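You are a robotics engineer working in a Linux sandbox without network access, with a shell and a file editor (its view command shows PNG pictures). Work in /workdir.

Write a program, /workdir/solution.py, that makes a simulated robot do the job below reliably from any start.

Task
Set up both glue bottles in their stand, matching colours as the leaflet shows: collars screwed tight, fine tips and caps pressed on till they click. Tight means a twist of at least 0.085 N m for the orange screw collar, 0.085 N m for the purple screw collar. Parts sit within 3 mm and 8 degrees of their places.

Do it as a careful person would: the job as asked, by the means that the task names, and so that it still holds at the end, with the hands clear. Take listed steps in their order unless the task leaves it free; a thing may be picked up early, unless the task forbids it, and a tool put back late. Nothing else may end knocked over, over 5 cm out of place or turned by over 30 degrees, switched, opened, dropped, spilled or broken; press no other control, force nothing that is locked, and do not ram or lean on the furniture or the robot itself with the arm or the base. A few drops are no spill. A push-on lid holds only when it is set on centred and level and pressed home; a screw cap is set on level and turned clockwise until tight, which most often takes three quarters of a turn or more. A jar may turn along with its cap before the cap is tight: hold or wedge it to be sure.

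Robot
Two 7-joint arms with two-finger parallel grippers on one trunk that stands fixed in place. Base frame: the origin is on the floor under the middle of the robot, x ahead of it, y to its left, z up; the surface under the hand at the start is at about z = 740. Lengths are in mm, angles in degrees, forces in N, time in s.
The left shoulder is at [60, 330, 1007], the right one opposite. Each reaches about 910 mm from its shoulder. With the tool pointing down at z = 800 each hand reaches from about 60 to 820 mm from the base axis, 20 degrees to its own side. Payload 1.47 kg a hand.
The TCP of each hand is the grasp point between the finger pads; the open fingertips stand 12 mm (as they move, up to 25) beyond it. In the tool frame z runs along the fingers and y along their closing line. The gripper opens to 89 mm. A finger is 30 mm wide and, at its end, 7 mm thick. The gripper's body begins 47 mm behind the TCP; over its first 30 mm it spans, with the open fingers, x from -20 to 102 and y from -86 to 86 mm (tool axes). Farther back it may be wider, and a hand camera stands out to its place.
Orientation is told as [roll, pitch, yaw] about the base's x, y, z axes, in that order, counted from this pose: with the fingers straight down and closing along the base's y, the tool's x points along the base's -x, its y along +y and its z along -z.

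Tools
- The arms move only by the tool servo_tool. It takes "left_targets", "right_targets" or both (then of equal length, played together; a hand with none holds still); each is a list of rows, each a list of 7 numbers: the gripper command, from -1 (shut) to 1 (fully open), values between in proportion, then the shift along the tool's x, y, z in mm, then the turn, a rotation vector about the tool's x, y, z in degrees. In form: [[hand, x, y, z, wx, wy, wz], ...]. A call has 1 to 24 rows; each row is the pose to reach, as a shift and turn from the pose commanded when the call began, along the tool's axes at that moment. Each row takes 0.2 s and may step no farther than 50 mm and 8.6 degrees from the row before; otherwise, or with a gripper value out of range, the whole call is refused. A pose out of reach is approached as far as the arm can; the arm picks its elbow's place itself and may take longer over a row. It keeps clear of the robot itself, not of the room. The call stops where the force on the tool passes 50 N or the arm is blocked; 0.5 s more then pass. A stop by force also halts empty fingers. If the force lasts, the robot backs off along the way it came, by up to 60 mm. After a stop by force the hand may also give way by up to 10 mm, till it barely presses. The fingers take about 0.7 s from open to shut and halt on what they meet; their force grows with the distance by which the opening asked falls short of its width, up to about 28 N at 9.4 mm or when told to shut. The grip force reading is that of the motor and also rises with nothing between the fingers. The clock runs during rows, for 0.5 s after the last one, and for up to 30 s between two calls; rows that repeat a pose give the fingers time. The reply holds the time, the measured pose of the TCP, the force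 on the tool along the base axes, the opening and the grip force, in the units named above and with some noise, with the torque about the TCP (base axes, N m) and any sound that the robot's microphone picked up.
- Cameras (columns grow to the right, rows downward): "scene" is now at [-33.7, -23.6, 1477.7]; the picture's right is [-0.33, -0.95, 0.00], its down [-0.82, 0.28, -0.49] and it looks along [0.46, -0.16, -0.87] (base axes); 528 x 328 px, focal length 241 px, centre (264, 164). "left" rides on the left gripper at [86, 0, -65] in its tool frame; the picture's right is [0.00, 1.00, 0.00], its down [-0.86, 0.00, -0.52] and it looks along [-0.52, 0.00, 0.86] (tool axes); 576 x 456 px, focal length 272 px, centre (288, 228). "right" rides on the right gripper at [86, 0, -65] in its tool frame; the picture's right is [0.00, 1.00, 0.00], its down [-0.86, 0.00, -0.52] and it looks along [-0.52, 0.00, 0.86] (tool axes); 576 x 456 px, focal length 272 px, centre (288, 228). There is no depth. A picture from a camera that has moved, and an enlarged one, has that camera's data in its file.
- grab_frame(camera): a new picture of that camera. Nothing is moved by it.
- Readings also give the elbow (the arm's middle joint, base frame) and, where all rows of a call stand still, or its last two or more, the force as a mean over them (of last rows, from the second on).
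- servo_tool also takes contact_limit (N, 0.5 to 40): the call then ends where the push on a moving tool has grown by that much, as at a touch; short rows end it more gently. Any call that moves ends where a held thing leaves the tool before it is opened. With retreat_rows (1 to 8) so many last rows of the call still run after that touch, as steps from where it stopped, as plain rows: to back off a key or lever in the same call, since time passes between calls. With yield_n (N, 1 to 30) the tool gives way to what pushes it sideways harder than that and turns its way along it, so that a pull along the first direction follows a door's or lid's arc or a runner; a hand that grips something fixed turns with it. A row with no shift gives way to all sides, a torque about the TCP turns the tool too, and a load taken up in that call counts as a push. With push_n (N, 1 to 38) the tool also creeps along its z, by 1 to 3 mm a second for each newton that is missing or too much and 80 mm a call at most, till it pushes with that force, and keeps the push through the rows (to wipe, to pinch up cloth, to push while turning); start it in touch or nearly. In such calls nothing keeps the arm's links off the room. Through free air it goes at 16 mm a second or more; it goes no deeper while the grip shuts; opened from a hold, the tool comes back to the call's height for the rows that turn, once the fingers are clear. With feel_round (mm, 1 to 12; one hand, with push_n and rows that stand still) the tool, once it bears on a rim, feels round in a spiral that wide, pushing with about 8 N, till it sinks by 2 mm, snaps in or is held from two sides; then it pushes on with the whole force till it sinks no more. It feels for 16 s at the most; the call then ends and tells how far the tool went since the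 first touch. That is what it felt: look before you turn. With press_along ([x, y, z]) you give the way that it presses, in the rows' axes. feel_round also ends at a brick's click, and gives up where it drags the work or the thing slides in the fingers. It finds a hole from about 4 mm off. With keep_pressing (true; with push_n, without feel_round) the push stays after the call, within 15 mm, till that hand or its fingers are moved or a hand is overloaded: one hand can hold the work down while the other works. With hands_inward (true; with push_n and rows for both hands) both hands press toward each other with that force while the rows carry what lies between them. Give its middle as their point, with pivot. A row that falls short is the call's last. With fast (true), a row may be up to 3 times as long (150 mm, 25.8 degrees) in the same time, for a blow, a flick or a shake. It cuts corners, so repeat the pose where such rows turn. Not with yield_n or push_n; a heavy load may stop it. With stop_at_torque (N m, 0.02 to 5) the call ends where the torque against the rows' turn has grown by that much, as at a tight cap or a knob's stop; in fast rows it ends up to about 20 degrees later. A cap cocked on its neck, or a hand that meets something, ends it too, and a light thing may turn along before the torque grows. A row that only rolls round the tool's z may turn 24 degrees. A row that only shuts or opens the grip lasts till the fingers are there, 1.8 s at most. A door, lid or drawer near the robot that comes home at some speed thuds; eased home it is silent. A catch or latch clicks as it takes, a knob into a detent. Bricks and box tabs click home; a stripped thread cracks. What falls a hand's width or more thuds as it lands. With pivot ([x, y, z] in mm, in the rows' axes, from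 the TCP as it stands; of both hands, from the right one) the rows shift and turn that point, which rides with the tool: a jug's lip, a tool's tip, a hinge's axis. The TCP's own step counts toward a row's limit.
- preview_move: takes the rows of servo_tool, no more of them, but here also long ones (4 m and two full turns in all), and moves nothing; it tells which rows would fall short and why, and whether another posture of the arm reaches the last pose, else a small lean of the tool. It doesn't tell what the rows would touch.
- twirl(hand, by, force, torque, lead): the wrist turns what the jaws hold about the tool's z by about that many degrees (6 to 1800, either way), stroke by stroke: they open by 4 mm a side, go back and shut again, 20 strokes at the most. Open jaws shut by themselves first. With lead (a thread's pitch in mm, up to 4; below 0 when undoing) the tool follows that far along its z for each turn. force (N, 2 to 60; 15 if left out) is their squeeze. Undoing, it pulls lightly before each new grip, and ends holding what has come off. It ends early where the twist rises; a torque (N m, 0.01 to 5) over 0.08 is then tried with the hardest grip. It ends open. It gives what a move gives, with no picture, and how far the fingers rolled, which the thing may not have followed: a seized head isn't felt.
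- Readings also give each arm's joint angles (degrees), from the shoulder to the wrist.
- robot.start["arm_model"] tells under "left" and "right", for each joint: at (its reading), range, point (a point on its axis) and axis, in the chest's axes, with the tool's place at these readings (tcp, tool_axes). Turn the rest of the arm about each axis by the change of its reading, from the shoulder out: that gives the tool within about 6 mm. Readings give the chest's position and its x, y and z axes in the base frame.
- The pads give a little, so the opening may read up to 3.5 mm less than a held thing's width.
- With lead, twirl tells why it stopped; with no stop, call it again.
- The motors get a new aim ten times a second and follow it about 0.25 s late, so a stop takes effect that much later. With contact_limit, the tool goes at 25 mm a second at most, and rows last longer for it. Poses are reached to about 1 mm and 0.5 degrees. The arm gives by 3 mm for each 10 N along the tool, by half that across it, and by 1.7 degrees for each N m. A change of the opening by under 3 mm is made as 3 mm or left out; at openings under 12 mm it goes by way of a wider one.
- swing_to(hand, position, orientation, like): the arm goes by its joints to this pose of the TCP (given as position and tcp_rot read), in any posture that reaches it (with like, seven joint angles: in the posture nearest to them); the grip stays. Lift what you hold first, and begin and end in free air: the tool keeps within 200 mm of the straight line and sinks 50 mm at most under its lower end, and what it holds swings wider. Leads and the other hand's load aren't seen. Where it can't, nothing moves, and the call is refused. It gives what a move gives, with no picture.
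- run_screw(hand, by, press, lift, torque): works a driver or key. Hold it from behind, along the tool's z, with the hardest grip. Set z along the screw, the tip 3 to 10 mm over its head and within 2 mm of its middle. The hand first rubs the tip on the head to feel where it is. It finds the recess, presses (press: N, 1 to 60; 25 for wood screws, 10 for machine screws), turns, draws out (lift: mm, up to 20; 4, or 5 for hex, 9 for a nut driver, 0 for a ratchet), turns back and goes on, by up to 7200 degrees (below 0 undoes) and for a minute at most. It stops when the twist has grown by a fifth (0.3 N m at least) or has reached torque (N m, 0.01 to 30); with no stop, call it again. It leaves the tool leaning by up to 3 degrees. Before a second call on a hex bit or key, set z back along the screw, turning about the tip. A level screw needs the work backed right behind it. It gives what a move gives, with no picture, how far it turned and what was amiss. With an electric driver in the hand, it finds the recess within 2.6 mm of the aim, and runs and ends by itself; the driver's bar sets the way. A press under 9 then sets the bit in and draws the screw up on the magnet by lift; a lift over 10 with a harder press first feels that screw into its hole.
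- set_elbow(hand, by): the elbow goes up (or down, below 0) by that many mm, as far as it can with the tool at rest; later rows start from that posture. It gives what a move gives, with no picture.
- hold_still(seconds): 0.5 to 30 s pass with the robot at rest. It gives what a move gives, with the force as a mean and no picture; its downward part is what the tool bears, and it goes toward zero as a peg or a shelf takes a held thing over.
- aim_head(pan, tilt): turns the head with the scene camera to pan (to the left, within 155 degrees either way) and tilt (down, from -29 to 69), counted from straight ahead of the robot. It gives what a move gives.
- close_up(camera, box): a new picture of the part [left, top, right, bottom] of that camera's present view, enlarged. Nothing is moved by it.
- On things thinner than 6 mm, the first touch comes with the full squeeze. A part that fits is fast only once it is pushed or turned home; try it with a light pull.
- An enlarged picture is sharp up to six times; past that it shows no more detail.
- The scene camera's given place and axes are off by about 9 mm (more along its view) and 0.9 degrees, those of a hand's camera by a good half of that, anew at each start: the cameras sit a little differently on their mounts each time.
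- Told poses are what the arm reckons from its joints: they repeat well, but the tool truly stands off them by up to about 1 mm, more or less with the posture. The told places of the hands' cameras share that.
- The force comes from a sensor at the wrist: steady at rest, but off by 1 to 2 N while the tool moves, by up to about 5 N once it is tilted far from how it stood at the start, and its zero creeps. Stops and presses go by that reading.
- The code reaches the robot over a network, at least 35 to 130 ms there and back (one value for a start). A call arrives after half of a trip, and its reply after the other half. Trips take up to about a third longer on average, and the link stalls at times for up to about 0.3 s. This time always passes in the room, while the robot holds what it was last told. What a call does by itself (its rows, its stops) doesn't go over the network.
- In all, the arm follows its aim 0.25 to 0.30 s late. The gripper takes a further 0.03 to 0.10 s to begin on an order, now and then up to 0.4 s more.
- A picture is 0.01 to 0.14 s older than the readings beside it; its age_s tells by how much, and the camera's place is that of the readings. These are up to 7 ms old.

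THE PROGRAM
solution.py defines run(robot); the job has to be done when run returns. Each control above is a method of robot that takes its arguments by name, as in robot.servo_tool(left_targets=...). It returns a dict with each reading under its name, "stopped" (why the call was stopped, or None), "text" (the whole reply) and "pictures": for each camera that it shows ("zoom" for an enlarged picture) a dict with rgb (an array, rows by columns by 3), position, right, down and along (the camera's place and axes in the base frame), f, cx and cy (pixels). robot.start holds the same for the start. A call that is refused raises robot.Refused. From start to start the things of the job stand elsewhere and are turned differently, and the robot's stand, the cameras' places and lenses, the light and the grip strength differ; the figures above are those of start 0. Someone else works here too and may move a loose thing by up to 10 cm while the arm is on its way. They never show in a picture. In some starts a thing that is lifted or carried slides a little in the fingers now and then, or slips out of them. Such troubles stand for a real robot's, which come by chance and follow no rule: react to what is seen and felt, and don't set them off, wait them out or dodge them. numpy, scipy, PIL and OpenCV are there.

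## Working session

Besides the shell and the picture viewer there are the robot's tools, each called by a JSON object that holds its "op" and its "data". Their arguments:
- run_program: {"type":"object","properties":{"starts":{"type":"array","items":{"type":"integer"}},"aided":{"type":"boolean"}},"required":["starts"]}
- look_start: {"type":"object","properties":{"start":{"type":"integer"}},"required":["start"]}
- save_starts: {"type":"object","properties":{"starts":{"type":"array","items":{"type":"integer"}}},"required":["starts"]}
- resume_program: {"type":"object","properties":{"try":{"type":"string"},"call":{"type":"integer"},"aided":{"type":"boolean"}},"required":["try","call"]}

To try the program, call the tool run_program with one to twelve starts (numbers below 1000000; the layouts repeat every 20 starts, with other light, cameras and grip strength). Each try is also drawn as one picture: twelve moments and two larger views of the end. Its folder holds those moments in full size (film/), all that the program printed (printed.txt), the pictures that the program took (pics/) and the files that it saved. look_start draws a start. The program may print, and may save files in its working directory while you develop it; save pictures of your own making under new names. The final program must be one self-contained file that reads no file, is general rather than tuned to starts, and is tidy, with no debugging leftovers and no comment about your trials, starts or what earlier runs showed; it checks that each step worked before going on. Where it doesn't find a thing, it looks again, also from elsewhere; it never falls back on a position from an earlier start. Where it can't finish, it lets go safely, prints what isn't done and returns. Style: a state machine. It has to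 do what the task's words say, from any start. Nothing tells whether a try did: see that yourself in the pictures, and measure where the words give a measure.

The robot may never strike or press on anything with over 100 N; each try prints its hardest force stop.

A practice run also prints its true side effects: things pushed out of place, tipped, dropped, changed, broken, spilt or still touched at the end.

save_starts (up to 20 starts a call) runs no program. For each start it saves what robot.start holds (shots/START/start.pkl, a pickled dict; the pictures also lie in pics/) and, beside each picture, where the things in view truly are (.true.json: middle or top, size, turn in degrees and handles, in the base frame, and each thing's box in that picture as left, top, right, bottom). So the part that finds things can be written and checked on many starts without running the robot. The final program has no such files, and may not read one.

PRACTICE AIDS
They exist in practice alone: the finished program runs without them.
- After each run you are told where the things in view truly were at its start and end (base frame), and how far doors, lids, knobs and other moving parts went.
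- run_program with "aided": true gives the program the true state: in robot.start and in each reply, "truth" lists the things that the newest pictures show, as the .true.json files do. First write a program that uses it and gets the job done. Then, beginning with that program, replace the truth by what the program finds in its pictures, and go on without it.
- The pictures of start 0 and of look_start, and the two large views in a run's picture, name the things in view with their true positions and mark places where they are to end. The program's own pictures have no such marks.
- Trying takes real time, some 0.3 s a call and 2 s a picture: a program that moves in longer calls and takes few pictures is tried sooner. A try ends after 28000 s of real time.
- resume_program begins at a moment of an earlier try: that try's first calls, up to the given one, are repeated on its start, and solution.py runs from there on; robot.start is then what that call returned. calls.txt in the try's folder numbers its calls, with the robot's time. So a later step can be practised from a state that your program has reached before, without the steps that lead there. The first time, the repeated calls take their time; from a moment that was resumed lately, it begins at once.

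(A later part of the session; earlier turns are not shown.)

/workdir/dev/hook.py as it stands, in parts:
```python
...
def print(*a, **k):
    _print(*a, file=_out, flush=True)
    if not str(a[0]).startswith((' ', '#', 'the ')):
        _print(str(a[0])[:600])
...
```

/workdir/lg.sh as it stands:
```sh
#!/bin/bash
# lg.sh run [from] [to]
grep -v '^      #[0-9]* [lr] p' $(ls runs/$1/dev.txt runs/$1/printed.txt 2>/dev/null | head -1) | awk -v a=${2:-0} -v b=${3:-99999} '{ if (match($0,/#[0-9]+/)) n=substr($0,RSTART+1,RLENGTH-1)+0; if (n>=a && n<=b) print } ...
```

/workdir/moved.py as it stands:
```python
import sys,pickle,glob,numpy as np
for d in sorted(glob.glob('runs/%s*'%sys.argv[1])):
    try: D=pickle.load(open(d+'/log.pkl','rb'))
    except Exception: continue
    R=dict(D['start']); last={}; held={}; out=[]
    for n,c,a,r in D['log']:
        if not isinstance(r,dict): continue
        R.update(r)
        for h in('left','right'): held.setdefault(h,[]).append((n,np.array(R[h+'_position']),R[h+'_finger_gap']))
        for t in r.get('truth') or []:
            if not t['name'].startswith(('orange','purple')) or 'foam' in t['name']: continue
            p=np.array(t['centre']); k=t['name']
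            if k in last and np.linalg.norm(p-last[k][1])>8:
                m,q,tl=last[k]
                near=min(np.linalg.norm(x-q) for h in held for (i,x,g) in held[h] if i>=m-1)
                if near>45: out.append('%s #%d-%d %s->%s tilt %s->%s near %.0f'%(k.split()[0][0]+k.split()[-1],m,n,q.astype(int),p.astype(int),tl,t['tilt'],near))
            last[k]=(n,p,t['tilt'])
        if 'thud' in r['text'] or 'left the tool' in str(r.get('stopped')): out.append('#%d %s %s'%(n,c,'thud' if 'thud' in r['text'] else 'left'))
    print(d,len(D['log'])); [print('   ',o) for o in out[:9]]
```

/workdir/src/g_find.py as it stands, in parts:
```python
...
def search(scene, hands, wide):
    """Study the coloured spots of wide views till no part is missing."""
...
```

{"op": "run_program", "data": {"starts": [61,62,63,64,65,74,76,77,79,60,67,69], "aided": true}}

```text
start 61: the program ran to its end; ended at 1354 s after 879 calls; force stops 0; side effects: none; picture: runs/030_start61/film.png
truly, at the start (base frame, mm): orange label glue bottle middle [541.0, -243.0, 787.0], turned -106.0 degrees; purple label glue bottle middle [533.0, 176.0, 787.0], turned -34.0 degrees; orange screw collar middle [443.0, 68.0, 761.0], turned 45.0 degrees; orange fine tip middle [319.0, -116.0, 756.0], turned -131.0 degrees; orange tall cap middle [491.0, -300.0, 756.0], turned -167.0 degrees; purple screw collar middle [349.0, -386.0, 752.0], turned -125.0 degrees; purple fine tip middle [368.0, -348.0, 756.0], turned 10.0 degrees; purple tall cap middle [455.0, 165.0, 756.0], turned 117.0 degrees; foam sticker f middle [590.0, -573.0, 754.0], turned -90.0 degrees; glue bottle stand middle [480.0, -70.0, 763.0], turned -90.0 degrees; red foam heart middle [587.0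, -639.0, 754.0], turned -90.0 degrees; glue parts board middle [445.0, -70.0, 749.0], turned -90.0 degrees; foam sticker p middle [668.0, -573.0, 754.0], turned -90.0 degrees; foam sticker c middle [668.0, -639.0, 754.0], turned -90.0 degrees; foam sticker o middle [590.0, -705.0, 754.0], turned -90.0 degrees; foam sticker r middle [746.0, -573.0, 754.0], turned -90.0 degrees
truly, at the end (base frame, mm): orange label glue bottle middle [480.0, -30.0, 793.0], turned 90.0 degrees; purple label glue bottle middle [479.0, -111.0, 793.0], turned 91.0 degrees; orange screw collar middle [480.0, -30.0, 832.0], turned 76.0 degrees; orange fine tip middle [480.0, -30.0, 854.0], turned -21.0 degrees; orange tall cap middle [480.0, -30.0, 862.0], turned -14.0 degrees; purple screw collar middle [479.0, -111.0, 832.0], turned -37.0 degrees; purple fine tip middle [479.0, -111.0, 854.0], turned -159.0 degrees; purple tall cap middle [479.0, -111.0, 862.0], turned 13.0 degrees; foam sticker f middle [590.0, -573.0, 754.0], turned -90.0 degrees; red foam heart middle [587.0, -639.0, 754.0], turned -90.0 degrees; foam sticker o middle [590.0, -705.0, 754.0], turned -90.0 degrees
both glue bottles are set up

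start 62: the program ran to its end; ended at 1082 s after 610 calls; force stops 0; side effects: none; picture: runs/030_start62/film.png
truly, at the start (base frame, mm): orange label glue bottle middle [493.0, -208.0, 787.0], turned -176.0 degrees; purple label glue bottle middle [500.0, 273.0, 787.0], turned 51.0 degrees; orange screw collar middle [322.0, -49.0, 761.0], turned -166.0 degrees; orange fine tip middle [321.0, 331.0, 756.0], turned -164.0 degrees; orange tall cap middle [361.0, -237.0, 747.0], turned -106.0 degrees; purple screw collar middle [420.0, -97.0, 761.0], turned -144.0 degrees; purple tall cap middle [271.0, 327.0, 756.0], turned -90.0 degrees; glue bottle stand middle [430.0, 80.0, 763.0], turned -90.0 degrees; foam sticker f middle [540.0, -423.0, 754.0], turned -90.0 degrees; glue parts board middle [395.0, 80.0, 749.0], turned -90.0 degrees; foam sticker p middle [618.0, -423.0, 754.0], turned -90.0 degrees; red foam heart middle [537.0, -489.0, 754.0], turned -90.0 degrees; glue bottle leaflet middle [687.0, -38.0, 873.0], turned -101.0 degrees; foam sticker c middle [618.0, -489.0, 754.0], turned -90.0 degrees; foam sticker r middle [696.0, -423.0, 754.0], turned -90.0 degrees; foam sticker o middle [540.0, -555.0, 754.0], turned -90.0 degrees
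truly, at the end (base frame, mm): orange label glue bottle middle [431.0, 120.0, 793.0], turned 90.0 degrees; purple label glue bottle middle [429.0, 40.0, 793.0], turned 88.0 degrees; orange screw collar middle [322.0, -49.0, 761.0], turned -166.0 degrees; orange tall cap middle [361.0, -237.0, 747.0], turned -106.0 degrees; purple screw collar middle [420.0, -97.0, 761.0], turned -144.0 degrees; purple tall cap middle [273.0, 327.0, 756.0], turned -9.0 degrees; foam sticker o middle [540.0, -555.0, 754.0], turned -90.0 degrees; red foam heart middle [537.0, -489.0, 754.0], turned -90.0 degrees; foam sticker f middle [540.0, -423.0, 754.0], turned -90.0 degrees; foam sticker n middle [618.0, -555.0, 754.0], turned -90.0 degrees; foam sticker c middle [618.0, -489.0, 754.0], turned -90.0 degrees; foam sticker p middle [618.0, -423.0, 754.0], turned -90.0 degrees
FIND: the orange collar is nowhere to be seen
FIND: the orange collar is nowhere to be seen
FIND: the purple collar is nowhere to be seen
FIND: the purple collar is nowhere to be seen
not done: orange collar, purple collar, orange tip, purple tip, orange cap, purple cap

start 63: the program ran to its end; ended at 1072 s after 669 calls; force stops 0; side effects: none; picture: runs/030_start63/film.png
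truly, at the start (base frame, mm): orange label glue bottle middle [592.0, -84.0, 778.0], turned -103.0 degrees; purple label glue bottle middle [563.0, 252.0, 787.0], turned 65.0 degrees; orange screw collar middle [416.0, 336.0, 752.0], turned 57.0 degrees; orange fine tip middle [472.0, 245.0, 756.0], turned -103.0 degrees; orange tall cap middle [446.0, -143.0, 756.0], turned -78.0 degrees; purple screw collar middle [406.0, -218.0, 761.0], turned 69.0 degrees; purple fine tip middle [342.0, -112.0, 756.0], turned 16.0 degrees; purple tall cap middle [373.0, 168.0, 756.0], turned -96.0 degrees; glue bottle stand middle [480.0, -20.0, 763.0], turned -90.0 degrees; glue parts board middle [445.0, -20.0, 749.0], turned -90.0 degrees; glue bottle leaflet middle [755.0, 30.0, 873.0], turned -95.0 degrees
truly, at the end (base frame, mm): orange label glue bottle middle [479.0, 20.0, 793.0], turned 91.0 degrees; purple label glue bottle middle [479.0, -59.0, 793.0], turned 90.0 degrees; orange screw collar middle [479.0, 20.0, 832.0], turned 57.0 degrees; orange fine tip middle [479.0, 20.0, 854.0], turned -17.0 degrees; orange tall cap middle [479.0, 20.0, 862.0], turned -17.0 degrees; purple screw collar middle [406.0, -218.0, 761.0], turned 69.0 degrees; purple tall cap middle [375.0, 168.0, 756.0], turned -12.0 degrees; red foam heart middle [587.0, -589.0, 754.0], turned -90.0 degrees; foam sticker f middle [590.0, -523.0, 754.0], turned -90.0 degrees; foam sticker o middle [590.0, -655.0, 754.0], turned -90.0 degrees
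FIND: the purple collar is nowhere to be seen
FIND: the purple collar is nowhere to be seen
not done: purple collar, purple tip, purple cap

start 64: the program ran to its end; ended at 1697 s after 1034 calls; force stops 0; side effects: none; picture: runs/030_start64/film.png
truly, at the start (base frame, mm): orange label glue bottle middle [614.0, -222.0, 762.0], turned -103.0 degrees; purple label glue bottle middle [550.0, -65.0, 787.0], turned -126.0 degrees; orange screw collar middle [322.0, 6.0, 761.0], turned -142.0 degrees; orange fine tip middle [481.0, 245.0, 756.0], turned -61.0 degrees; orange tall cap middle [465.0, -143.0, 756.0], turned 20.0 degrees; purple screw collar middle [294.0, -52.0, 752.0], turned -41.0 degrees; purple fine tip middle [345.0, -225.0, 756.0], turned -5.0 degrees; purple tall cap middle [424.0, 153.0, 756.0], turned 33.0 degrees; glue bottle stand middle [480.0, -20.0, 763.0], turned -90.0 degrees; glue parts board middle [445.0, -20.0, 749.0], turned -90.0 degrees; foam sticker f middle [590.0, -523.0, 754.0], turned -90.0 degrees; red foam heart middle [587.0, -589.0, 754.0], turned -90.0 degrees
truly, at the end (base frame, mm): orange label glue bottle middle [481.0, 21.0, 793.0], turned 91.0 degrees; purple label glue bottle middle [480.0, -60.0, 793.0], turned 91.0 degrees; orange screw collar middle [481.0, 21.0, 832.0], turned -44.0 degrees; orange fine tip middle [481.0, 21.0, 854.0], turned -16.0 degrees; orange tall cap middle [481.0, 21.0, 862.0], turned -78.0 degrees; purple screw collar middle [480.0, -60.0, 832.0], turned -95.0 degrees; purple fine tip middle [480.0, -60.0, 854.0], turned -17.0 degrees; purple tall cap middle [480.0, -60.0, 862.0], turned 165.0 degrees; red foam heart middle [587.0, -589.0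, 754.0], turned -90.0 degrees; foam sticker f middle [590.0, -523.0, 754.0], turned -90.0 degrees; foam sticker o middle [590.0, -655.0, 754.0], turned -90.0 degrees
FIND: the orange collar is nowhere to be seen
PICK: the purple collar is not where it was
both glue bottles are set up

start 65: the program ran to its end; ended at 1165 s after 811 calls; force stops 0; side effects: none; picture: runs/030_start65/film.png
truly, at the start (base frame, mm): orange label glue bottle middle [674.0, 76.0, 752.0], turned 103.0 degrees; purple label glue bottle middle [664.0, 196.0, 752.0], turned 88.0 degrees; orange screw collar middle [369.0, 295.0, 761.0], turned 117.0 degrees; orange fine tip middle [548.0, 260.0, 756.0], turned -18.0 degrees; orange tall cap middle [402.0, -64.0, 756.0], turned -89.0 degrees; purple screw collar middle [393.0, 226.0, 761.0], turned -26.0 degrees; purple fine tip middle [500.0, 278.0, 756.0], turned -58.0 degrees; purple tall cap middle [345.0, 191.0, 747.0], turned 168.0 degrees; glue bottle stand middle [530.0, 130.0, 763.0], turned -90.0 degrees; glue parts board middle [495.0, 130.0, 749.0], turned -90.0 degrees
truly, at the end (base frame, mm): orange label glue bottle middle [531.0, 170.0, 793.0], turned -89.0 degrees; purple label glue bottle middle [529.0, 91.0, 793.0], turned -89.0 degrees; orange screw collar middle [531.0, 170.0, 832.0], turned 131.0 degrees; orange fine tip middle [531.0, 170.0, 854.0], turned -165.0 degrees; orange tall cap middle [531.0, 170.0, 862.0], turned 12.0 degrees; purple screw collar middle [529.0, 91.0, 832.0], turned -5.0 degrees; purple fine tip middle [529.0, 91.0, 854.0], turned 16.0 degrees; purple tall cap middle [529.0, 91.0, 862.0], turned -166.0 degrees; foam sticker o middle [640.0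, -505.0, 754.0], turned -90.0 degrees
both glue bottles are set up

start 74: the program ran to its end; ended at 783 s after 457 calls; force stops 0; side effects: none; picture: runs/030_start74/film.png
truly, at the start (base frame, mm): orange label glue bottle middle [652.0, -135.0, 787.0], turned 18.0 degrees; purple label glue bottle middle [662.0, 125.0, 787.0], turned 154.0 degrees; orange screw collar middle [454.0, 174.0, 761.0], turned 88.0 degrees; orange fine tip middle [560.0, 184.0, 756.0], turned -155.0 degrees; orange tall cap middle [511.0, -222.0, 756.0], turned 78.0 degrees; purple screw collar middle [403.0, -162.0, 756.0], turned -59.0 degrees; purple fine tip middle [398.0, 150.0, 748.0], turned 180.0 degrees; purple tall cap middle [432.0, 72.0, 756.0], turned -154.0 degrees; glue parts board middle [545.0, -20.0, 749.0], turned -90.0 degrees; glue bottle stand middle [580.0, -20.0, 763.0], turned -90.0 degrees
truly, at the end (base frame, mm): orange label glue bottle middle [580.0, 21.0, 793.0], turned -90.0 degrees; purple label glue bottle middle [580.0, -59.0, 793.0], turned -88.0 degrees; orange screw collar middle [454.0, 174.0, 761.0], turned 88.0 degrees; orange fine tip middle [561.0, 183.0, 756.0], turned -73.0 degrees; orange tall cap middle [512.0, -220.0, 756.0], turned 45.0 degrees; purple screw collar middle [580.0, -59.0, 843.0], turned -54.0 degrees; purple fine tip middle [397.0, 149.0, 748.0], turned -136.0 degrees; purple tall cap middle [432.0, 70.0, 756.0], turned -82.0 degrees
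FIND: the orange collar is nowhere to be seen
FIND: the orange collar is nowhere to be seen
START_THREAD: the right hand finds no clear way
LAY_DOWN: the right hand finds no clear way
LAY_DOWN: the right hand finds no clear way
LAY_DOWN: the right hand finds no clear way
LAY_DOWN: the right hand finds no clear way
LAY_DOWN: the right hand finds no clear way
LAY_DOWN: the right hand finds no clear way
LAY_DOWN: the right hand finds no clear way
LAY_DOWN: the right hand finds no clear way
LAY_DOWN: the right hand finds no clear way
LAY_DOWN: the right hand finds no clear way
LAY_DOWN: the right hand finds no clear way
LAY_DOWN: the right hand finds no clear way
LAY_DOWN: the right hand finds no clear way
LAY_DOWN: the right hand finds no clear way
LAY_DOWN: the right hand finds no clear way
LAY_DOWN: the right hand finds no clear way
LAY_DOWN: the right hand finds no clear way
LAY_DOWN: the right hand finds no clear way
LAY_DOWN: the right hand finds no clear way
LAY_DOWN: the right hand finds no clear way
LAY_DOWN: the right hand finds no clear way
LAY_DOWN: the right hand finds no clear way
LAY_DOWN: the right hand finds no clear way
LAY_DOWN: the right hand finds no clear way
LAY_DOWN: the right hand finds no clear way
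LAY_DOWN: the right hand finds no clear way
LAY_DOWN: the right hand finds no clear way
LAY_DOWN: the right hand finds no clear way
LAY_DOWN: the right hand finds no clear way
LAY_DOWN: the right hand finds no clear way
LAY_DOWN: the right hand finds no clear way
LAY_DOWN: the right hand finds no clear way
LAY_DOWN: the right hand finds no clear way
LAY_DOWN: the right hand finds no clear way
LAY_DOWN: the right hand finds no clear way
LAY_DOWN: the right hand finds no clear way
LAY_DOWN: the right hand finds no clear way
not done: orange collar, purple collar, orange tip, purple tip, orange cap, purple cap

start 76: the program ran to its end; ended at 1143 s after 678 calls; force stops 0; side effects: none; picture: runs/030_start76/film.png
truly, at the start (base frame, mm): orange label glue bottle middle [570.0, -69.0, 787.0], turned -134.0 degrees; purple label glue bottle middle [529.0, 302.0, 787.0], turned -174.0 degrees; orange screw collar middle [440.0, 231.0, 761.0], turned -37.0 degrees; orange fine tip middle [432.0, 288.0, 756.0], turned -23.0 degrees; orange tall cap middle [356.0, -202.0, 756.0], turned 9.0 degrees; purple screw collar middle [301.0, 46.0, 756.0], turned -74.0 degrees; purple fine tip middle [445.0, 188.0, 756.0], turned -129.0 degrees; purple tall cap middle [363.0, 297.0, 756.0], turned -42.0 degrees; glue bottle stand middle [480.0, 30.0, 763.0], turned -90.0 degrees; glue parts board middle [445.0, 30.0, 749.0], turned -90.0 degrees
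truly, at the end (base frame, mm): orange label glue bottle middle [480.0, 71.0, 793.0], turned 91.0 degrees; purple label glue bottle middle [480.0, -10.0, 793.0], turned -90.0 degrees; orange screw collar middle [439.0, 232.0, 761.0], turned -37.0 degrees; orange fine tip middle [433.0, 289.0, 756.0], turned 53.0 degrees; orange tall cap middle [357.0, -200.0, 756.0], turned 62.0 degrees; purple screw collar middle [480.0, -10.0, 832.0], turned -72.0 degrees; purple fine tip middle [480.0, -10.0, 854.0], turned -18.0 degrees; purple tall cap middle [480.0, -10.0, 862.0], turned -14.0 degrees; red foam heart middle [587.0, -539.0, 754.0], turned -90.0 degrees; foam sticker o middle [590.0, -605.0, 754.0], turned -90.0 degrees; foam sticker f middle [590.0, -473.0, 754.0], turned -90.0 degrees
FIND: the orange collar is nowhere to be seen
FIND: the orange collar is nowhere to be seen
PICK: the left fingers touched something
not done: orange collar, orange tip, orange cap

start 77: the program ran to its end; ended at 1164 s after 719 calls; force stops 0; side effects: none; picture: runs/030_start77/film.png
truly, at the start (base frame, mm): orange label glue bottle middle [658.0, -60.0, 787.0], turned 180.0 degrees; purple label glue bottle middle [650.0, 297.0, 778.0], turned 63.0 degrees; orange screw collar middle [455.0, 114.0, 761.0], turned 178.0 degrees; orange fine tip middle [395.0, -29.0, 745.0], turned 176.0 degrees; orange tall cap middle [424.0, -242.0, 756.0], turned 50.0 degrees; purple screw collar middle [401.0, -131.0, 752.0], turned 70.0 degrees; purple fine tip middle [533.0, 145.0, 756.0], turned 73.0 degrees; purple tall cap middle [461.0, 255.0, 756.0], turned -70.0 degrees; glue bottle stand middle [580.0, -20.0, 763.0], turned -90.0 degrees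; glue parts board middle [545.0, -20.0, 749.0], turned -90.0 degrees
truly, at the end (base frame, mm): orange label glue bottle middle [580.0, 19.0, 793.0], turned 89.0 degrees; purple label glue bottle middle [580.0, -60.0, 793.0], turned 91.0 degrees; orange screw collar middle [455.0, 114.0, 761.0], turned 178.0 degrees; orange fine tip middle [395.0, -29.0, 745.0], turned 176.0 degrees; orange tall cap middle [424.0, -242.0, 756.0], turned 50.0 degrees; purple screw collar middle [580.0, -60.0, 832.0], turned 74.0 degrees; purple fine tip middle [580.0, -60.0, 854.0], turned 19.0 degrees; purple tall cap middle [580.0, -60.0, 862.0], turned 43.0 degrees
FIND: the orange collar is nowhere to be seen
FIND: the orange collar is nowhere to be seen
PICK: the purple cap is not where it was
not done: orange collar, orange tip, orange cap

start 79: the program ran to its end; ended at 1962 s after 1198 calls; force stops 1, the hardest at 50 N; side effects: gb purple cap is still touched; picture: runs/030_start79/film.png
truly, at the start (base frame, mm): orange label glue bottle middle [509.0, -158.0, 787.0], turned 162.0 degrees; purple label glue bottle middle [506.0, 115.0, 787.0], turned -29.0 degrees; orange screw collar middle [282.0, -20.0, 761.0], turned 29.0 degrees; orange fine tip middle [413.0, 232.0, 756.0], turned -160.0 degrees; orange tall cap middle [213.0, -149.0, 747.0], turned 141.0 degrees; purple screw collar middle [278.0, -135.0, 761.0], turned 66.0 degrees; purple fine tip middle [397.0, -335.0, 747.0], turned 168.0 degrees; purple tall cap middle [411.0, 164.0, 756.0], turned 1.0 degrees; glue bottle stand middle [430.0, -20.0, 763.0], turned -90.0 degrees; glue parts board middle [395.0, -20.0, 749.0], turned -90.0 degrees; glue bottle leaflet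 middle [674.0, -12.0, 873.0], turned -97.0 degrees; foam sticker f middle [540.0, -523.0, 754.0], turned -90.0 degrees; red foam heart middle [537.0, -589.0, 754.0], turned -90.0 degrees
truly, at the end (base frame, mm): orange label glue bottle middle [430.0, 20.0, 795.0], turned -90.0 degrees; purple label glue bottle middle [317.0, -47.0, 761.0], turned 2.0 degrees; orange screw collar middle [430.0, 22.0, 833.0], turned -16.0 degrees; orange fine tip middle [430.0, 23.0, 856.0], turned 40.0 degrees; orange tall cap middle [430.0, 23.0, 864.0], turned 127.0 degrees; purple screw collar middle [318.0, -85.0, 762.0], turned 2.0 degrees; red foam heart middle [537.0, -589.0, 754.0], turned -90.0 degrees; foam sticker f middle [540.0, -523.0, 754.0], turned -90.0 degrees; foam sticker o middle [540.0, -655.0, 754.0], turned -90.0 degrees; foam sticker c middle [618.0, -589.0, 754.0], turned -90.0 degrees; foam sticker p middle [618.0, -523.0, 754.0], turned -90.0 degrees; foam sticker n middle [618.0, -655.0, 754.0], turned -90.0 degrees
FIND: the orange collar is nowhere to be seen
FIND: the purple collar is nowhere to be seen
ALIGN: the purple tip is not in its place
ALIGN: the purple collar is not in its place
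FIND: the purple collar is nowhere to be seen
not done: purple collar, purple tip, purple cap

start 60: the program ran to its end; ended at 1075 s after 672 calls; force stops 0; side effects: none; picture: runs/030_start60/film.png
truly, at the start (base frame, mm): orange label glue bottle middle [465.0, -248.0, 787.0], turned -125.0 degrees; purple label glue bottle middle [565.0, -231.0, 778.0], turned -159.0 degrees; orange screw collar middle [292.0, -2.0, 761.0], turned -7.0 degrees; orange fine tip middle [418.0, 109.0, 756.0], turned 68.0 degrees; orange tall cap middle [393.0, -405.0, 747.0], turned 104.0 degrees; purple screw collar middle [325.0, -400.0, 752.0], turned -55.0 degrees; purple fine tip middle [244.0, 38.0, 747.0], turned -116.0 degrees; purple tall cap middle [253.0, 172.0, 752.0], turned 112.0 degrees; foam sticker f middle [540.0, -573.0, 754.0], turned -90.0 degrees; foam sticker p middle [618.0, -573.0, 754.0], turned -90.0 degrees; red foam heart middle [537.0, -639.0, 754.0], turned -90.0 degrees; glue bottle stand middle [430.0, -70.0, 763.0], turned -90.0 degrees; foam sticker r middle [696.0, -573.0, 754.0], turned -90.0 degrees; foam sticker c middle [618.0, -639.0, 754.0], turned -90.0 degrees; glue parts board middle [395.0, -70.0, 749.0], turned -90.0 degrees; glue bottle leaflet middle [712.0, -109.0, 873.0], turned -92.0 degrees
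truly, at the end (base frame, mm): orange label glue bottle middle [430.0, -31.0, 793.0], turned 89.0 degrees; purple label glue bottle middle [430.0, -111.0, 793.0], turned 91.0 degrees; orange screw collar middle [292.0, -2.0, 761.0], turned -7.0 degrees; orange fine tip middle [418.0, 109.0, 756.0], turned 68.0 degrees; orange tall cap middle [393.0, -405.0, 747.0], turned 104.0 degrees; purple screw collar middle [430.0, -111.0, 832.0], turned -38.0 degrees; purple fine tip middle [430.0, -111.0, 854.0], turned 17.0 degrees; purple tall cap middle [430.0, -111.0, 862.0], turned 140.0 degrees; foam sticker f middle [540.0, -573.0, 754.0], turned -90.0 degrees; red foam heart middle [537.0, -639.0, 754.0], turned -90.0 degrees; foam sticker o middle [540.0, -705.0, 754.0], turned -90.0 degrees; foam sticker p middle [618.0, -573.0, 754.0], turned -90.0 degrees; foam sticker c middle [618.0, -639.0, 754.0], turned -90.0 degrees; foam sticker n middle [618.0, -705.0, 754.0], turned -90.0 degrees
FIND: the orange collar is nowhere to be seen
FIND: the orange collar is nowhere to be seen
not done: orange collar, orange tip, orange cap

start 67: the program ran to its end; ended at 1090 s after 625 calls; force stops 0; side effects: none; picture: runs/030_start67/film.png
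truly, at the start (base frame, mm): orange label glue bottle middle [497.0, -62.0, 787.0], turned 85.0 degrees; purple label glue bottle middle [513.0, 360.0, 787.0], turned 2.0 degrees; orange screw collar middle [290.0, 110.0, 761.0], turned 39.0 degrees; orange tall cap middle [315.0, -186.0, 747.0], turned -133.0 degrees; purple screw collar middle [292.0, -129.0, 761.0], turned -46.0 degrees; purple fine tip middle [299.0, -15.0, 756.0], turned -78.0 degrees; purple tall cap middle [343.0, 348.0, 756.0], turned -25.0 degrees; glue bottle stand middle [430.0, 130.0, 763.0], turned -90.0 degrees; glue parts board middle [395.0, 130.0, 749.0], turned -90.0 degrees; glue bottle leaflet middle [703.0, 230.0, 873.0], turned -89.0 degrees; foam sticker f middle [540.0, -373.0, 754.0], turned -90.0 degrees; foam sticker p middle [618.0, -373.0, 754.0], turned -90.0 degrees; red foam heart middle [537.0, -439.0, 754.0], turned -90.0 degrees; foam sticker c middle [618.0, -439.0, 754.0], turned -90.0 degrees; foam sticker o middle [540.0, -505.0, 754.0], turned -90.0 degrees; foam sticker r middle [696.0, -373.0, 754.0], turned -90.0 degrees
truly, at the end (base frame, mm): orange label glue bottle middle [430.0, 171.0, 793.0], turned -89.0 degrees; purple label glue bottle middle [430.0, 91.0, 793.0], turned 90.0 degrees; orange screw collar middle [290.0, 110.0, 761.0], turned 39.0 degrees; orange tall cap middle [315.0, -186.0, 747.0], turned -133.0 degrees; purple screw collar middle [292.0, -129.0, 761.0], turned -46.0 degrees; purple tall cap middle [343.0, 348.0, 756.0], turned -25.0 degrees; foam sticker o middle [540.0, -505.0, 754.0], turned -90.0 degrees; red foam heart middle [537.0, -439.0, 754.0], turned -90.0 degrees; foam sticker f middle [540.0, -373.0,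 754.0], turned -90.0 degrees; foam sticker n middle [618.0, -505.0, 754.0], turned -90.0 degrees; foam sticker c middle [618.0, -439.0, 754.0], turned -90.0 degrees
FIND: the orange collar is nowhere to be seen
FIND: the orange collar is nowhere to be seen
FIND: the purple collar is nowhere to be seen
FIND: the purple collar is nowhere to be seen
not done: orange collar, purple collar, orange tip, purple tip, orange cap, purple cap

start 69: the program ran to its end; ended at 1146 s after 685 calls; force stops 0; side effects: none; picture: runs/030_start69/film.png
truly, at the start (base frame, mm): orange label glue bottle middle [601.0, -169.0, 787.0], turned -123.0 degrees; purple label glue bottle middle [670.0, -91.0, 787.0], turned 11.0 degrees; orange screw collar middle [462.0, 296.0, 761.0], turned -36.0 degrees; orange fine tip middle [583.0, 315.0, 756.0], turned -38.0 degrees; orange tall cap middle [554.0, -240.0, 756.0], turned -15.0 degrees; purple screw collar middle [511.0, -250.0, 761.0], turned 60.0 degrees; purple fine tip middle [425.0, -67.0, 756.0], turned -52.0 degrees; purple tall cap middle [477.0, 232.0, 756.0], turned -91.0 degrees; glue parts board middle [545.0, 30.0, 749.0], turned -90.0 degrees; glue bottle stand middle [580.0, 30.0, 763.0], turned -90.0 degrees
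truly, at the end (base frame, mm): orange label glue bottle middle [581.0, 70.0, 793.0], turned 92.0 degrees; purple label glue bottle middle [580.0, -11.0, 793.0], turned -89.0 degrees; orange screw collar middle [462.0, 296.0, 761.0], turned -36.0 degrees; orange fine tip middle [583.0, 315.0, 756.0], turned -38.0 degrees; orange tall cap middle [554.0, -240.0, 756.0], turned -15.0 degrees; purple screw collar middle [580.0, -11.0, 832.0], turned 44.0 degrees; purple fine tip middle [580.0, -11.0, 854.0], turned -19.0 degrees; purple tall cap middle [580.0, -11.0, 862.0], turned -46.0 degrees
FIND: the orange collar is nowhere to be seen
FIND: the orange collar is nowhere to be seen
not done: orange collar, orange tip, orange cap
```

```bash
cd /workdir && W=190 ./lg.sh 030_start62 0 420 | grep -n -i "collar\|FIND" | head -40
```

```text
2:    #60 recog orange collar sup 0.95 miss 0.16 c[321.7 -48.9 751.6] tilt 179.4 hd -124 | err[-0.3  0.1 -9.4] tilt 0 yaw -166.0
3:    #60 recog orange collar sup 0.95 miss 0.15 c[321.7 -48.8 760.7] tilt 0.5 hd 93 | err[-0.3  0.2 -0.3] tilt 0 yaw -166.0
9:    #78 recog purple collar sup 0.95 miss 0.16 c[419.9 -96.7 760.9] tilt 1.8 hd 91 | err[-0.1  0.3 -0.1] tilt 0 yaw -144.0
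11:#83 t147 cpu11 FIND orange bottle None
24:#135 t216 cpu13 FIND purple bottle right
37:#183 t281 cpu14 FIND orange collar left
38:    #187 recog orange collar sup 1.00 miss 0.12 c[321.6 -49.  751.3] tilt 179.4 hd -135 | err[-0.4  0.  -9.7] tilt 0 yaw -166.0
39:    #187 recog orange collar sup 1.00 miss 0.12 c[321.6 -49.  751.3] tilt 179.1 hd -140 | err[-0.4 -0.  -9.7] tilt 0 yaw -166.0
40:    #210 recog orange collar sup 0.96 miss 0.13 c[321.9 -48.6 760.8] tilt 0.6 hd 92 | err[-0.1  0.4 -0.2] tilt 0 yaw -166.0
41:    #214 recog orange collar sup 0.98 miss 0.13 c[321.7 -48.8 751.4] tilt 179.5 hd -49 | err[-0.3  0.2 -9.6] tilt 0 yaw -166.0
42:    #214 recog orange collar sup 0.98 miss 0.13 c[321.7 -48.8 751.4] tilt 178.8 hd -46 | err[-0.3  0.2 -9.6] tilt 0 yaw -166.0
43:    #248 recog orange collar sup 0.98 miss 0.13 c[321.7 -49.  751.6] tilt 178.8 hd -57 | err[-0.3 -0.  -9.4] tilt 0 yaw -166.0
44:    #248 recog orange collar sup 0.98 miss 0.13 c[321.6 -48.9 760.7] tilt 0.8 hd 92 | err[-0.4  0.1 -0.3] tilt 0 yaw -166.0
45:    #252 recog orange collar sup 0.98 miss 0.13 c[321.6 -48.9 751.3] tilt 179.3 hd -100 | err[-0.4  0.1 -9.7] tilt 0 yaw -166.0
46:    #252 recog orange collar sup 0.99 miss 0.12 c[321.6 -48.9 751.4] tilt 179.1 hd -105 | err[-0.4  0.1 -9.6] tilt 0 yaw -166.0
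47:    #286 recog orange collar sup 0.96 miss 0.14 c[321.6 -49.  751.2] tilt 179.6 hd -82 | err[-0.4  0.  -9.8] tilt 0 yaw -166.0
48:    #286 recog orange collar sup 0.95 miss 0.13 c[321.6 -48.9 760.4] tilt 0.4 hd 92 | err[-0.4  0.1 -0.6] tilt 0 yaw -166.0
49:    #290 recog orange collar sup 1.00 miss 0.14 c[321.4 -49.1 751.6] tilt 179.2 hd -148 | err[-0.6 -0.1 -9.4] tilt 0 yaw -166.0
50:    #290 recog orange collar sup 1.00 miss 0.13 c[321.4 -49.1 751.6] tilt 178.9 hd -142 | err[-0.6 -0.1 -9.4] tilt 0 yaw -166.0
51:FIND: the orange collar is nowhere to be seen
52:#290 t478 cpu23 RECOVER orange collar left
53:#290 t478 cpu23 CHECK orange collar left
55:    #295 check orange collar sup 0.10 miss 0.40 c[426.3 117.7 837.3] tilt 3.7 hd 90 | err[104.3 166.7  76.3] tilt 0 yaw -166.0
56:#295 t486 cpu23 FIND orange collar left
57:    #316 recog orange collar sup 0.96 miss 0.12 c[321.6 -48.9 760.2] tilt 0.5 hd 92 | err[-0.4  0.1 -0.8] tilt 0 yaw -166.0
58:    #320 recog orange collar sup 0.98 miss 0.13 c[321.6 -48.9 751.7] tilt 179.2 hd -73 | err[-0.4  0.1 -9.3] tilt 0 yaw -166.0
59:    #320 recog orange collar sup 0.98 miss 0.13 c[321.6 -48.9 751.7] tilt 178.8 hd -68 | err[-0.4  0.1 -9.3] tilt 0 yaw -166.0
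60:    #354 recog orange collar sup 0.97 miss 0.12 c[321.6 -48.9 760.4] tilt 0.7 hd 92 | err[-0.4  0.1 -0.6] tilt 0 yaw -166.0
61:    #358 recog orange collar sup 0.99 miss 0.13 c[321.7 -48.9 751.6] tilt 179.5 hd -63 | err[-0.3  0.1 -9.4] tilt 0 yaw -166.0
62:    #358 recog orange collar sup 0.99 miss 0.13 c[321.8 -48.9 751.6] tilt 178.9 hd -54 | err[-0.2  0.1 -9.4] tilt 0 yaw -166.0
63:    #392 recog orange collar sup 0.96 miss 0.13 c[321.8 -48.7 760.6] tilt 0.5 hd 92 | err[-0.2  0.3 -0.4] tilt 0 yaw -166.0
64:    #396 recog orange collar sup 1.00 miss 0.11 c[321.7 -49.1 751.4] tilt 179.3 hd -129 | err[-0.3 -0.1 -9.6] tilt 0 yaw -166.0
65:    #396 recog orange collar sup 0.99 miss 0.12 c[321.7 -49.1 751.3] tilt 179.0 hd -82 | err[-0.3 -0.1 -9.7] tilt 0 yaw -166.0
66:FIND: the orange collar is nowhere to be seen
67:#396 t676 cpu31 RECOVER orange collar left
68:#396 t676 cpu31 FIND purple collar left
69:    #400 recog purple collar sup 0.94 miss 0.17 c[419.6 -96.8 751.7] tilt 179.4 hd -116 | err[-0.4  0.2 -9.3] tilt 0 yaw -144.0
70:    #400 recog purple collar sup 0.95 miss 0.16 c[419.6 -96.9 751.7] tilt 179.2 hd -121 | err[-0.4  0.1 -9.3] tilt 0 yaw -144.0
```

```bash
cd /workdir && cat dev/replay.py dev/ed.py && cat dev/off.py | head -60
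```

```text
"""exec after off.py: rebuild views / job state from a dev run"""
import json
class Run:
    def __init__(s,name):
        s.dir='runs/'+name; D=pickle.load(open(s.dir+'/log.pkl','rb')); s.start=D['start']; s.log={e[0]:e for e in D['log']}; s.states=D['states']
        files=sorted(glob.glob(s.dir+'/pics/*.png'),key=lambda f:int(os.path.basename(f).split('_')[0]))
        calls=[n for n,e in s.log.items() if e[1] in('close_up','grab_frame') and isinstance(e[3],dict)]
        s.files=dict(zip(calls[::-1],files[::-1]))
    def picture(s,n,cam): return cv2.imread(s.files[n])[...,::-1].copy()
    def job(s,n):
        """job with the latest packed state at or before n, readings at n"""
        j=Job(Fake(s.start)); st=[x for x in s.states if x[0]<=n][-1]; _unpack(j,pickle.loads(st[2])); s.read(j,n); j.state=st[1]; return j
    def read(s,j,n):
        L=j.hands[0].link; L.readings=dict(s.start)
        for k in sorted(s.log):
            if k<=n and isinstance(s.log[k][3],dict): L.readings.update(s.log[k][3])
    def view(s,j,n):
        s.read(j,n); _,c,a,r=s.log[n]; h={h.name:h for h in j.hands}[a['camera']]; cam='zoom' if c=='close_up' else h.name
        return View(h,dict(r['pictures'][cam],rgb=s.picture(n,cam)))
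    def truth(s,n,colour,kind):
        return next((t for t in s.log[n][3].get('truth',[]) if t['name'].startswith(colour) and kind in t['name'] and 'foam' not in t['name']),None)
_h=open('dev/hook.py').read(); exec(_h[_h.index('def _unpack'):_h.index('def _wrap')])
def sub(f,a,b):
    f='/workdir/src/'+f; s=open(f).read(); assert s.count(a)==1,(f,a,s.count(a)); open(f,'w').write(s.replace(a,b))
def between(f,a,b,new):
    f='/workdir/src/'+f; s=open(f).read(); i=s.index(a); j=s.index(b,i) if b else len(s); open(f,'w').write(s[:i]+new+s[j:])
"""offline harness: exec the src parts, build Views from logs"""
import sys,os,pickle,glob,time
os.chdir('/workdir')
for f in sorted(glob.glob('src/*.py')): exec(compile(open(f).read(),f,'exec'),globals())
np.set_printoptions(precision=2,suppress=True,linewidth=220)
RUNS=sorted(glob.glob('runs/02[345]_start*'),key=lambda r:int(r.split('start')[1])%20)
class Fake:
    def __init__(s,start): s.start=start
def load(run):
    D=pickle.load(open(run+'/log.pkl','rb'))
    L=Link(Fake(D['start'])); H={n:Hand(L,n) for n in('left','right')}
    H['left'].other=H['right']; H['right'].other=H['left']
    V=[]
    for e in D['log']:
        L.readings.update(e['readings']); pic=dict(e['pic']); pic['rgb']=cv2.imdecode(pic['rgb'],1)
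        v=View(H[e['cam']],pic); v.tag=e['tag']; V.append(v)
    return H,V,D.get('truth')
def show(ims,n=4,w=2000,path='v/a.png'):
    ims=[np.clip(i,0,255).astype('u1') for i in ims]
    ims=[cv2.cvtColor(i,cv2.COLOR_GRAY2RGB) if i.ndim==2 else i for i in ims]
    h,ww=max(i.shape[0] for i in ims),max(i.shape[1] for i in ims)
    ims=[cv2.copyMakeBorder(i,0,h-i.shape[0],0,ww-i.shape[1],cv2.BORDER_CONSTANT) for i in ims]
    while len(ims)%n: ims.append(ims[0]*0)
    im=np.vstack([np.hstack(ims[i:i+n]) for i in range(0,len(ims),n)])[...,::-1]
    s=min(1,w/im.shape[1]); cv2.imwrite(path,cv2.resize(im,None,fx=s,fy=s,interpolation=cv2.INTER_AREA))
def label(im,t,y=15):
    im=np.ascontiguousarray(np.clip(im,0,255).astype('u1')); cv2.putText(im,t,(5,y),0,.55,(0,160,0),2); return im
def calibrated(r):
    H,V,T=load(r); p,R,val=pickle.load(open('dev/cal.pkl','rb'))[r]
    c=Calibration(list(H.values()),[v for v in V if v.tag=='stand'],Pose(p,R)); c.apply(val); c.measure_wood(Pose(p,R))
    return H,V,T,Pose(p,R)
def kind_of(n): return [k for k in KINDS if k in n][0]
def draw(v,kind,pose,blinds=(),im=None,col=(0,255,0),surf='paint'):
    im=np.ascontiguousarray(np.clip(v.rgb,0,255).astype('u1')) if im is None else im
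    _,px,n=getattr(SHAPES[kind],surf).outline(v,pose,blinds)
    for q,m in zip(px,n): cv2.line(im,tuple((q*16).astype(int).tolist()),tuple(((q+2*m)*16).astype(int).tolist()),col,1,cv2.LINE_AA,4)
    return im
def blinds_of(V,st):
    lv=[v for v in V if v.tag=='leaflet']
    lf=find_leaflet(np.concatenate([stereo_points(a,b) for a,b in zip(lv,lv[1:]) if a.hand is b.hand]),st,740)
    return [(st,Boxes([((-28,-75,-28),(28,75,0)),((-36,-83,-28),(36,83,-14))])),(lf,Boxes([((-150,-225,0),(4,225,306))]))],lf
```

```bash
cd /workdir && grep -h "recog" runs/030_*/dev.txt | awk '{print $4, $0}' | grep "^cap\|^tip\|^bottle" | python -c "
import sys,re
n=0
for l in sys.stdin:
    m=re.search(r'sup ([\d.]+).*?tilt ([\d.]+) hd.*err\[(.*)\] tilt (\d+)',l)
    if m and float(m[1])>0.62:
        n+=1
        if abs(float(m[2])-float(m[4]))>10: print(l.strip()[:170])
print(n)"; echo; W=200 ./lg.sh 030_start74 395 460 | head -30
```

```text
cap     #85 recog orange cap sup 0.69 miss 0.31 c[484.3 -60.5 778.8] tilt 70.1 hd -99 | err[19.3 82.5 22.8] tilt 90 yaw 20.0
tip     #260 recog orange tip sup 0.65 miss 0.31 c[502.8 -98.  769.3] tilt 5.2 hd 90 | err[  19.8 -342.    13.3] tilt 90 yaw -20.0
tip     #366 recog orange tip sup 0.96 miss 0.14 c[433.7 147.4 788.1] tilt 99.5 hd -0 | err[ 172.7 -114.6   39.1] tilt 82 yaw -156.0
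cap     #1034 recog orange cap sup 0.74 miss 0.30 c[441.5  -6.5 795.4] tilt 23.4 hd 82 | err[ 11.5 -26.5 -68.6] tilt 5 yaw 130.0
tip     #1034 recog purple tip sup 0.70 miss 0.30 c[422.2 -85.3 784.2] tilt 103.3 hd 176 | err[104.2  23.7  18.2] tilt 75 yaw -115.0
cap     #1034 recog purple cap sup 0.83 miss 0.26 c[445.4 -66.5 784.9] tilt 93.9 hd 91 | err[295.4  -3.5 720.9] tilt 29 yaw 150.0
163

    #414 recog orange collar sup 0.85 miss 0.18 c[453.6 174.2 760.2] tilt 2.2 hd 97 | err[-0.4  0.2 -0.8] tilt 0 yaw 88.0
    #418 recog orange collar sup 0.94 miss 0.14 c[453.8 174.4 751.1] tilt 179.6 hd 75 | err[-0.2  0.4 -9.9] tilt 0 yaw 88.0
    #418 recog orange collar sup 0.93 miss 0.14 c[453.8 174.5 751.1] tilt 177.7 hd 80 | err[-0.2  0.5 -9.9] tilt 0 yaw 88.0
FIND: the orange collar is nowhere to be seen
#418 t721 cpu32 RECOVER orange collar left
#418 t721 cpu32 FIND purple collar left
    #423 recog purple collar sup 0.84 miss 0.18 c[ 402.8 -161.9  755.9] tilt 26.4 hd 87 | err[-0.2  0.1 -0.1] tilt 27 yaw -59.0
#423 t730 cpu32 PICK purple collar left
    #429 reach_for purple collar sup 0.92 miss 0.16 c[ 402.6 -161.8  755.9] tilt 26.3 hd 88 | err[-0.4  0.2 -0.1] tilt 27 yaw -59.0
    #434 shut left gap 24.8 for 24.7
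#435 t748 cpu33 ALIGN purple collar left
    #443 measure_hold purple collar sup 0.93 miss 0.13 c[578.6 -58.9 860.3] tilt 0.5 hd 90 | err[-0.4  0.1  0.3] tilt 1 yaw -54.0
    #443 measure_fitted purple bottle sup 0.86 miss 0.11 c[579.1 -58.9 793.4] tilt 0.0 hd 92 | err[-0.9  0.1  0.4] tilt 0 yaw -88.0
    #448 measure_hold purple collar sup 0.88 miss 0.12 c[579.4 -58.9 849.2] tilt 0.2 hd 90 | err[-0.6  0.1  0.2] tilt 1 yaw -54.0
    #448 measure_fitted purple bottle sup 0.83 miss 0.12 c[579.2 -59.  793.4] tilt 0.0 hd 92 | err[-0.8  0.   0.4] tilt 0 yaw -88.0
#448 t761 cpu33 START_THREAD purple collar left
START_THREAD: the right hand finds no clear way
#448 t761 cpu33 RECOVER purple collar left
#450 t764 cpu33 LAY_DOWN purple collar left
LAY_DOWN: the right hand finds no clear way
#450 t764 cpu33 RECOVER purple collar left
#450 t764 cpu33 LAY_DOWN purple collar left
LAY_DOWN: the right hand finds no clear way
#450 t764 cpu33 RECOVER purple collar left
#450 t764 cpu33 LAY_DOWN purple collar left
LAY_DOWN: the right hand finds no clear way
#450 t764 cpu33 RECOVER purple collar left
#450 t764 cpu33 LAY_DOWN purple collar left
LAY_DOWN: the right hand finds no clear way
#450 t764 cpu33 RECOVER purple collar left
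```

```bash
cd /workdir && grep -n "ALIGN:\|FIND:" runs/030_start79/dev.txt; python moved.py 030_start79; W=175 ./lg.sh 030_start79 760 1010 | grep -v recog | head -70
```

```text
85:FIND: the orange collar is nowhere to be seen
158:FIND: the purple collar is nowhere to be seen
363:ALIGN: the purple tip is not in its place
377:ALIGN: the purple collar is not in its place
418:FIND: the purple collar is nowhere to be seen
runs/030_start79 1198
    pbottle #934-935 [429 -61 793]->[434 -64 799] tilt 0->3 near 170
    pbottle #983-984 [434 -64 800]->[433 -64 845] tilt 4->4 near 77
    pbottle #990-991 [429 -62 821]->[428 -63 864] tilt 2->2 near 78
    pbottle #993-994 [314  60 788]->[316 -63 785] tilt 1->44 near 77
    pcap #993-994 [314 -21 765]->[300 -70 756] tilt 0->90 near 117
    pbottle #994-995 [316 -63 785]->[315 -46 771] tilt 44->74 near 48
    pbottle #996-997 [316 -45 770]->[315 -47 761] tilt 76->90 near 69
    pcap #996-997 [298 -69 758]->[181 -64 613] tilt 83->59 near 65
    pcap #997-998 [181 -64 613]->[150 -63  64] tilt 59->29 near 243
      #768 None ['heard: snap']
    #772 press -> (True, np.float64(0.00975804428048832))
#774 t1332 cpu48 CHECK orange tip right
    #781 measure_fitted orange bottle sup 0.82 miss 0.14 c[429.5  19.3 793.7] tilt 0.0 hd 91 | err[-0.5  0.3  0.7] tilt 0 yaw -88.0
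    #781 measure_fitted orange collar sup 0.93 miss 0.13 c[429.5  19.2 831.6] tilt 0.0 hd 90 | err[-0.5  0.2 -0.4] tilt 0 yaw -14.0
    #781 check orange tip sup 0.97 miss 0.17 c[429.5  19.7 853.9] tilt 1.8 hd 92 | err[-0.5  0.7 -0.1] tilt 0 yaw 44.0
the orange tip is in its place
#781 t1342 cpu48 FIND purple tip right
#787 t1352 cpu48 PICK purple tip right
    #792 reach_for purple tip sup 0.89 miss 0.15 c[ 397.3 -334.8  746.7] tilt 90.4 hd 168 | err[ 0.3  0.2 -0.3] tilt 90 yaw 168.0
    #796 shut right gap 13.6 for 13.4
#797 t1367 cpu48 HAND_OVER purple tip right
    #803 measure_hold purple tip sup 0.83 miss 0.17 c[304.7  12.6 884.5] tilt 44.7 hd 90 | err[-0.3 -0.4 -0.5] tilt 45 yaw -90.0
    #810 shut left gap 8.8 for 9.2
#812 t1385 cpu48 ALIGN purple tip left
    #819 measure_hold purple tip sup 0.93 miss 0.11 c[430.2 -60.4 877.4] tilt 0.6 hd -79 | err[ 0.2  0.6 -0.6] tilt 1 yaw 0.0
    #819 measure_fitted purple collar sup 0.86 miss 0.16 c[429.1 -60.4 831.6] tilt 0.0 hd 91 | err[ 0.1  0.6 -0.4] tilt 0 yaw 33.0
    #824 measure_hold purple tip sup 0.90 miss 0.11 c[429.1 -60.3 867.1] tilt 0.8 hd -79 | err[0.1 0.7 0.1] tilt 1 yaw 0.0
    #824 measure_fitted purple collar sup 0.85 miss 0.15 c[429.3 -60.2 831.6] tilt 0.0 hd 90 | err[ 0.3  0.8 -0.4] tilt 0 yaw 33.0
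#824 t1400 cpu49 PRESS purple tip left
      #834 None ['heard: snap']
    #839 press -> (True, np.float64(0.34990141587286416))
#841 t1418 cpu49 CHECK purple tip left
    #848 measure_fitted purple bottle sup 0.88 miss 0.12 c[428.4 -60.4 793.6] tilt 0.0 hd 92 | err[ 0.4 -0.4  0.6] tilt 0 yaw 91.0
    #848 measure_fitted purple collar sup 0.90 miss 0.15 c[428.5 -60.5 831.6] tilt 0.0 hd 90 | err[ 0.5 -0.5 -0.4] tilt 0 yaw 33.0
    #848 check purple tip sup 0.91 miss 0.15 c[428.6 -60.6 854.1] tilt 0.8 hd 89 | err[ 0.6 -0.6  0.1] tilt 0 yaw 0.0
the purple tip is in its place
#848 t1427 cpu49 FIND orange cap left
#852 t1433 cpu49 PICK orange cap left
    #858 reach_for orange cap sup 1.00 miss 0.06 c[ 213.5 -149.5  747.5] tilt 90.0 hd 51 | err[ 0.5 -0.5  0.5] tilt 90 yaw 141.0
    #863 shut left gap 14.3 for 15.0
#864 t1452 cpu50 HAND_OVER orange cap left
      #866 REFUSED swing_to was refused: it found no way there; nothing moved
      #867 REFUSED swing_to was refused: it found no way there; nothing moved
      #868 REFUSED swing_to was refused: it found no way there; nothing moved
    #873 measure_hold orange cap sup 0.98 miss 0.09 c[305.3 -12.5 913.1] tilt 45.6 hd -89 | err[ 0.3 -0.5  0.1] tilt 45 yaw 37.0
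    #877 shut right gap 14.3 for 14.0
#879 t1471 cpu50 ALIGN orange cap right
    #885 measure_hold orange cap sup 0.97 miss 0.14 c[429.4  19.3 904.4] tilt 0.9 hd 109 | err[-0.6  0.3 -0.6] tilt 0 yaw 136.0
    #885 measure_fitted orange tip sup 0.91 miss 0.16 c[429.5  18.6 853.9] tilt 0.0 hd 92 | err[-0.5 -0.4 -0.1] tilt 0 yaw 44.0
    #890 measure_hold orange cap sup 0.97 miss 0.12 c[429.6  18.7 894.6] tilt 0.2 hd 109 | err[ 0.6 -0.3 -0.4] tilt 1 yaw 136.0
    #890 measure_fitted orange tip sup 0.94 miss 0.15 c[429.5  18.8 853.9] tilt 0.0 hd 92 | err[-0.5 -0.2 -0.1] tilt 0 yaw 44.0
#890 t1483 cpu50 PRESS orange cap right
      #907 None ['heard: snap']
    #911 press -> (True, np.float64(-0.2275575237022167))
#913 t1507 cpu50 CHECK orange cap right
    #920 measure_fitted orange bottle sup 0.82 miss 0.14 c[429.7  19.  793.8] tilt 0.0 hd 91 | err[-0.3 -0.   0.8] tilt 0 yaw -88.0
    #920 measure_fitted orange collar sup 1.00 miss 0.09 c[429.7  18.9 831.7] tilt 0.0 hd 90 | err[-0.3 -0.1 -0.3] tilt 0 yaw -14.0
    #920 measure_fitted orange tip sup 0.68 miss 0.06 c[429.7  19.1 853.9] tilt 0.0 hd 92 | err[-0.3  0.1 -0.1] tilt 0 yaw 44.0
    #920 check orange cap sup 0.97 miss 0.14 c[429.7  19.2 862.4] tilt 0.3 hd 93 | err[-0.3  0.2  0.4] tilt 0 yaw 136.0
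the orange cap is in its place
#920 t1516 cpu50 FIND purple cap right
#924 t1522 cpu51 PICK purple cap right
    #929 reach_for purple cap sup 0.99 miss 0.09 c[410.7 166.2 756.5] tilt 90.4 hd -9 | err[-0.3  0.2  0.5] tilt 90 yaw 81.0
    #933 shut left gap 14.3 for 14.9
#934 t1537 cpu51 HAND_OVER purple cap left
    #939 measure_hold purple cap sup 0.80 miss 0.14 c[304.9 -11.6 883. ] tilt 44.2 hd -90 | err[-0.1  0.4 -0. ] tilt 45 yaw 67.0
    #946 shut right gap 14.3 for 13.9
#948 t1558 cpu52 ALIGN purple cap right
    #958 measure_hold purple cap sup 0.93 miss 0.14 c[427.9 -60.1 905.2] tilt 0.4 hd -89 | err[-0.1 -0.1  0.2] tilt 1 yaw -17.0
    #958 measure_fitted purple tip sup 0.23 miss 0.46 c[430.2 -60.8 854.2] tilt 0.0 hd 89 | err[-2.8  0.2 -5.8] tilt 3 yaw 4.0
ALIGN: the purple tip is not in its place
#958 t1573 cpu52 RECOVER purple cap right
#958 t1573 cpu52 LAY_DOWN purple cap right
      #964 stopped in row 10 (right hand): the force on the tool changed by as much as was asked; the commanded pose now lies on the row's line, as far along as  []
#966 t1588 cpu52 CHECK purple tip right
    #973 measure_fitted purple bottle sup 0.42 miss 0.38 c[425.5 -53.6 793.7] tilt 0.1 hd 88 | err[-8.5 10.4 -5.3] tilt 3 yaw 95.0
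    #973 measure_fitted purple collar sup 0.22 miss 0.46 c[428.3 -56.6 831.7] tilt 0.0 hd 87 | err[-4.7  5.4 -6.3] tilt 3 yaw 37.0
    #973 check purple tip sup 0.92 miss 0.14 c[432.9 -61.1 859.8] tilt 2.5 hd 89 | err[-0.1 -0.1 -0.2] tilt 3 yaw 4.0
#973 t1596 cpu53 PICK purple tip right
```

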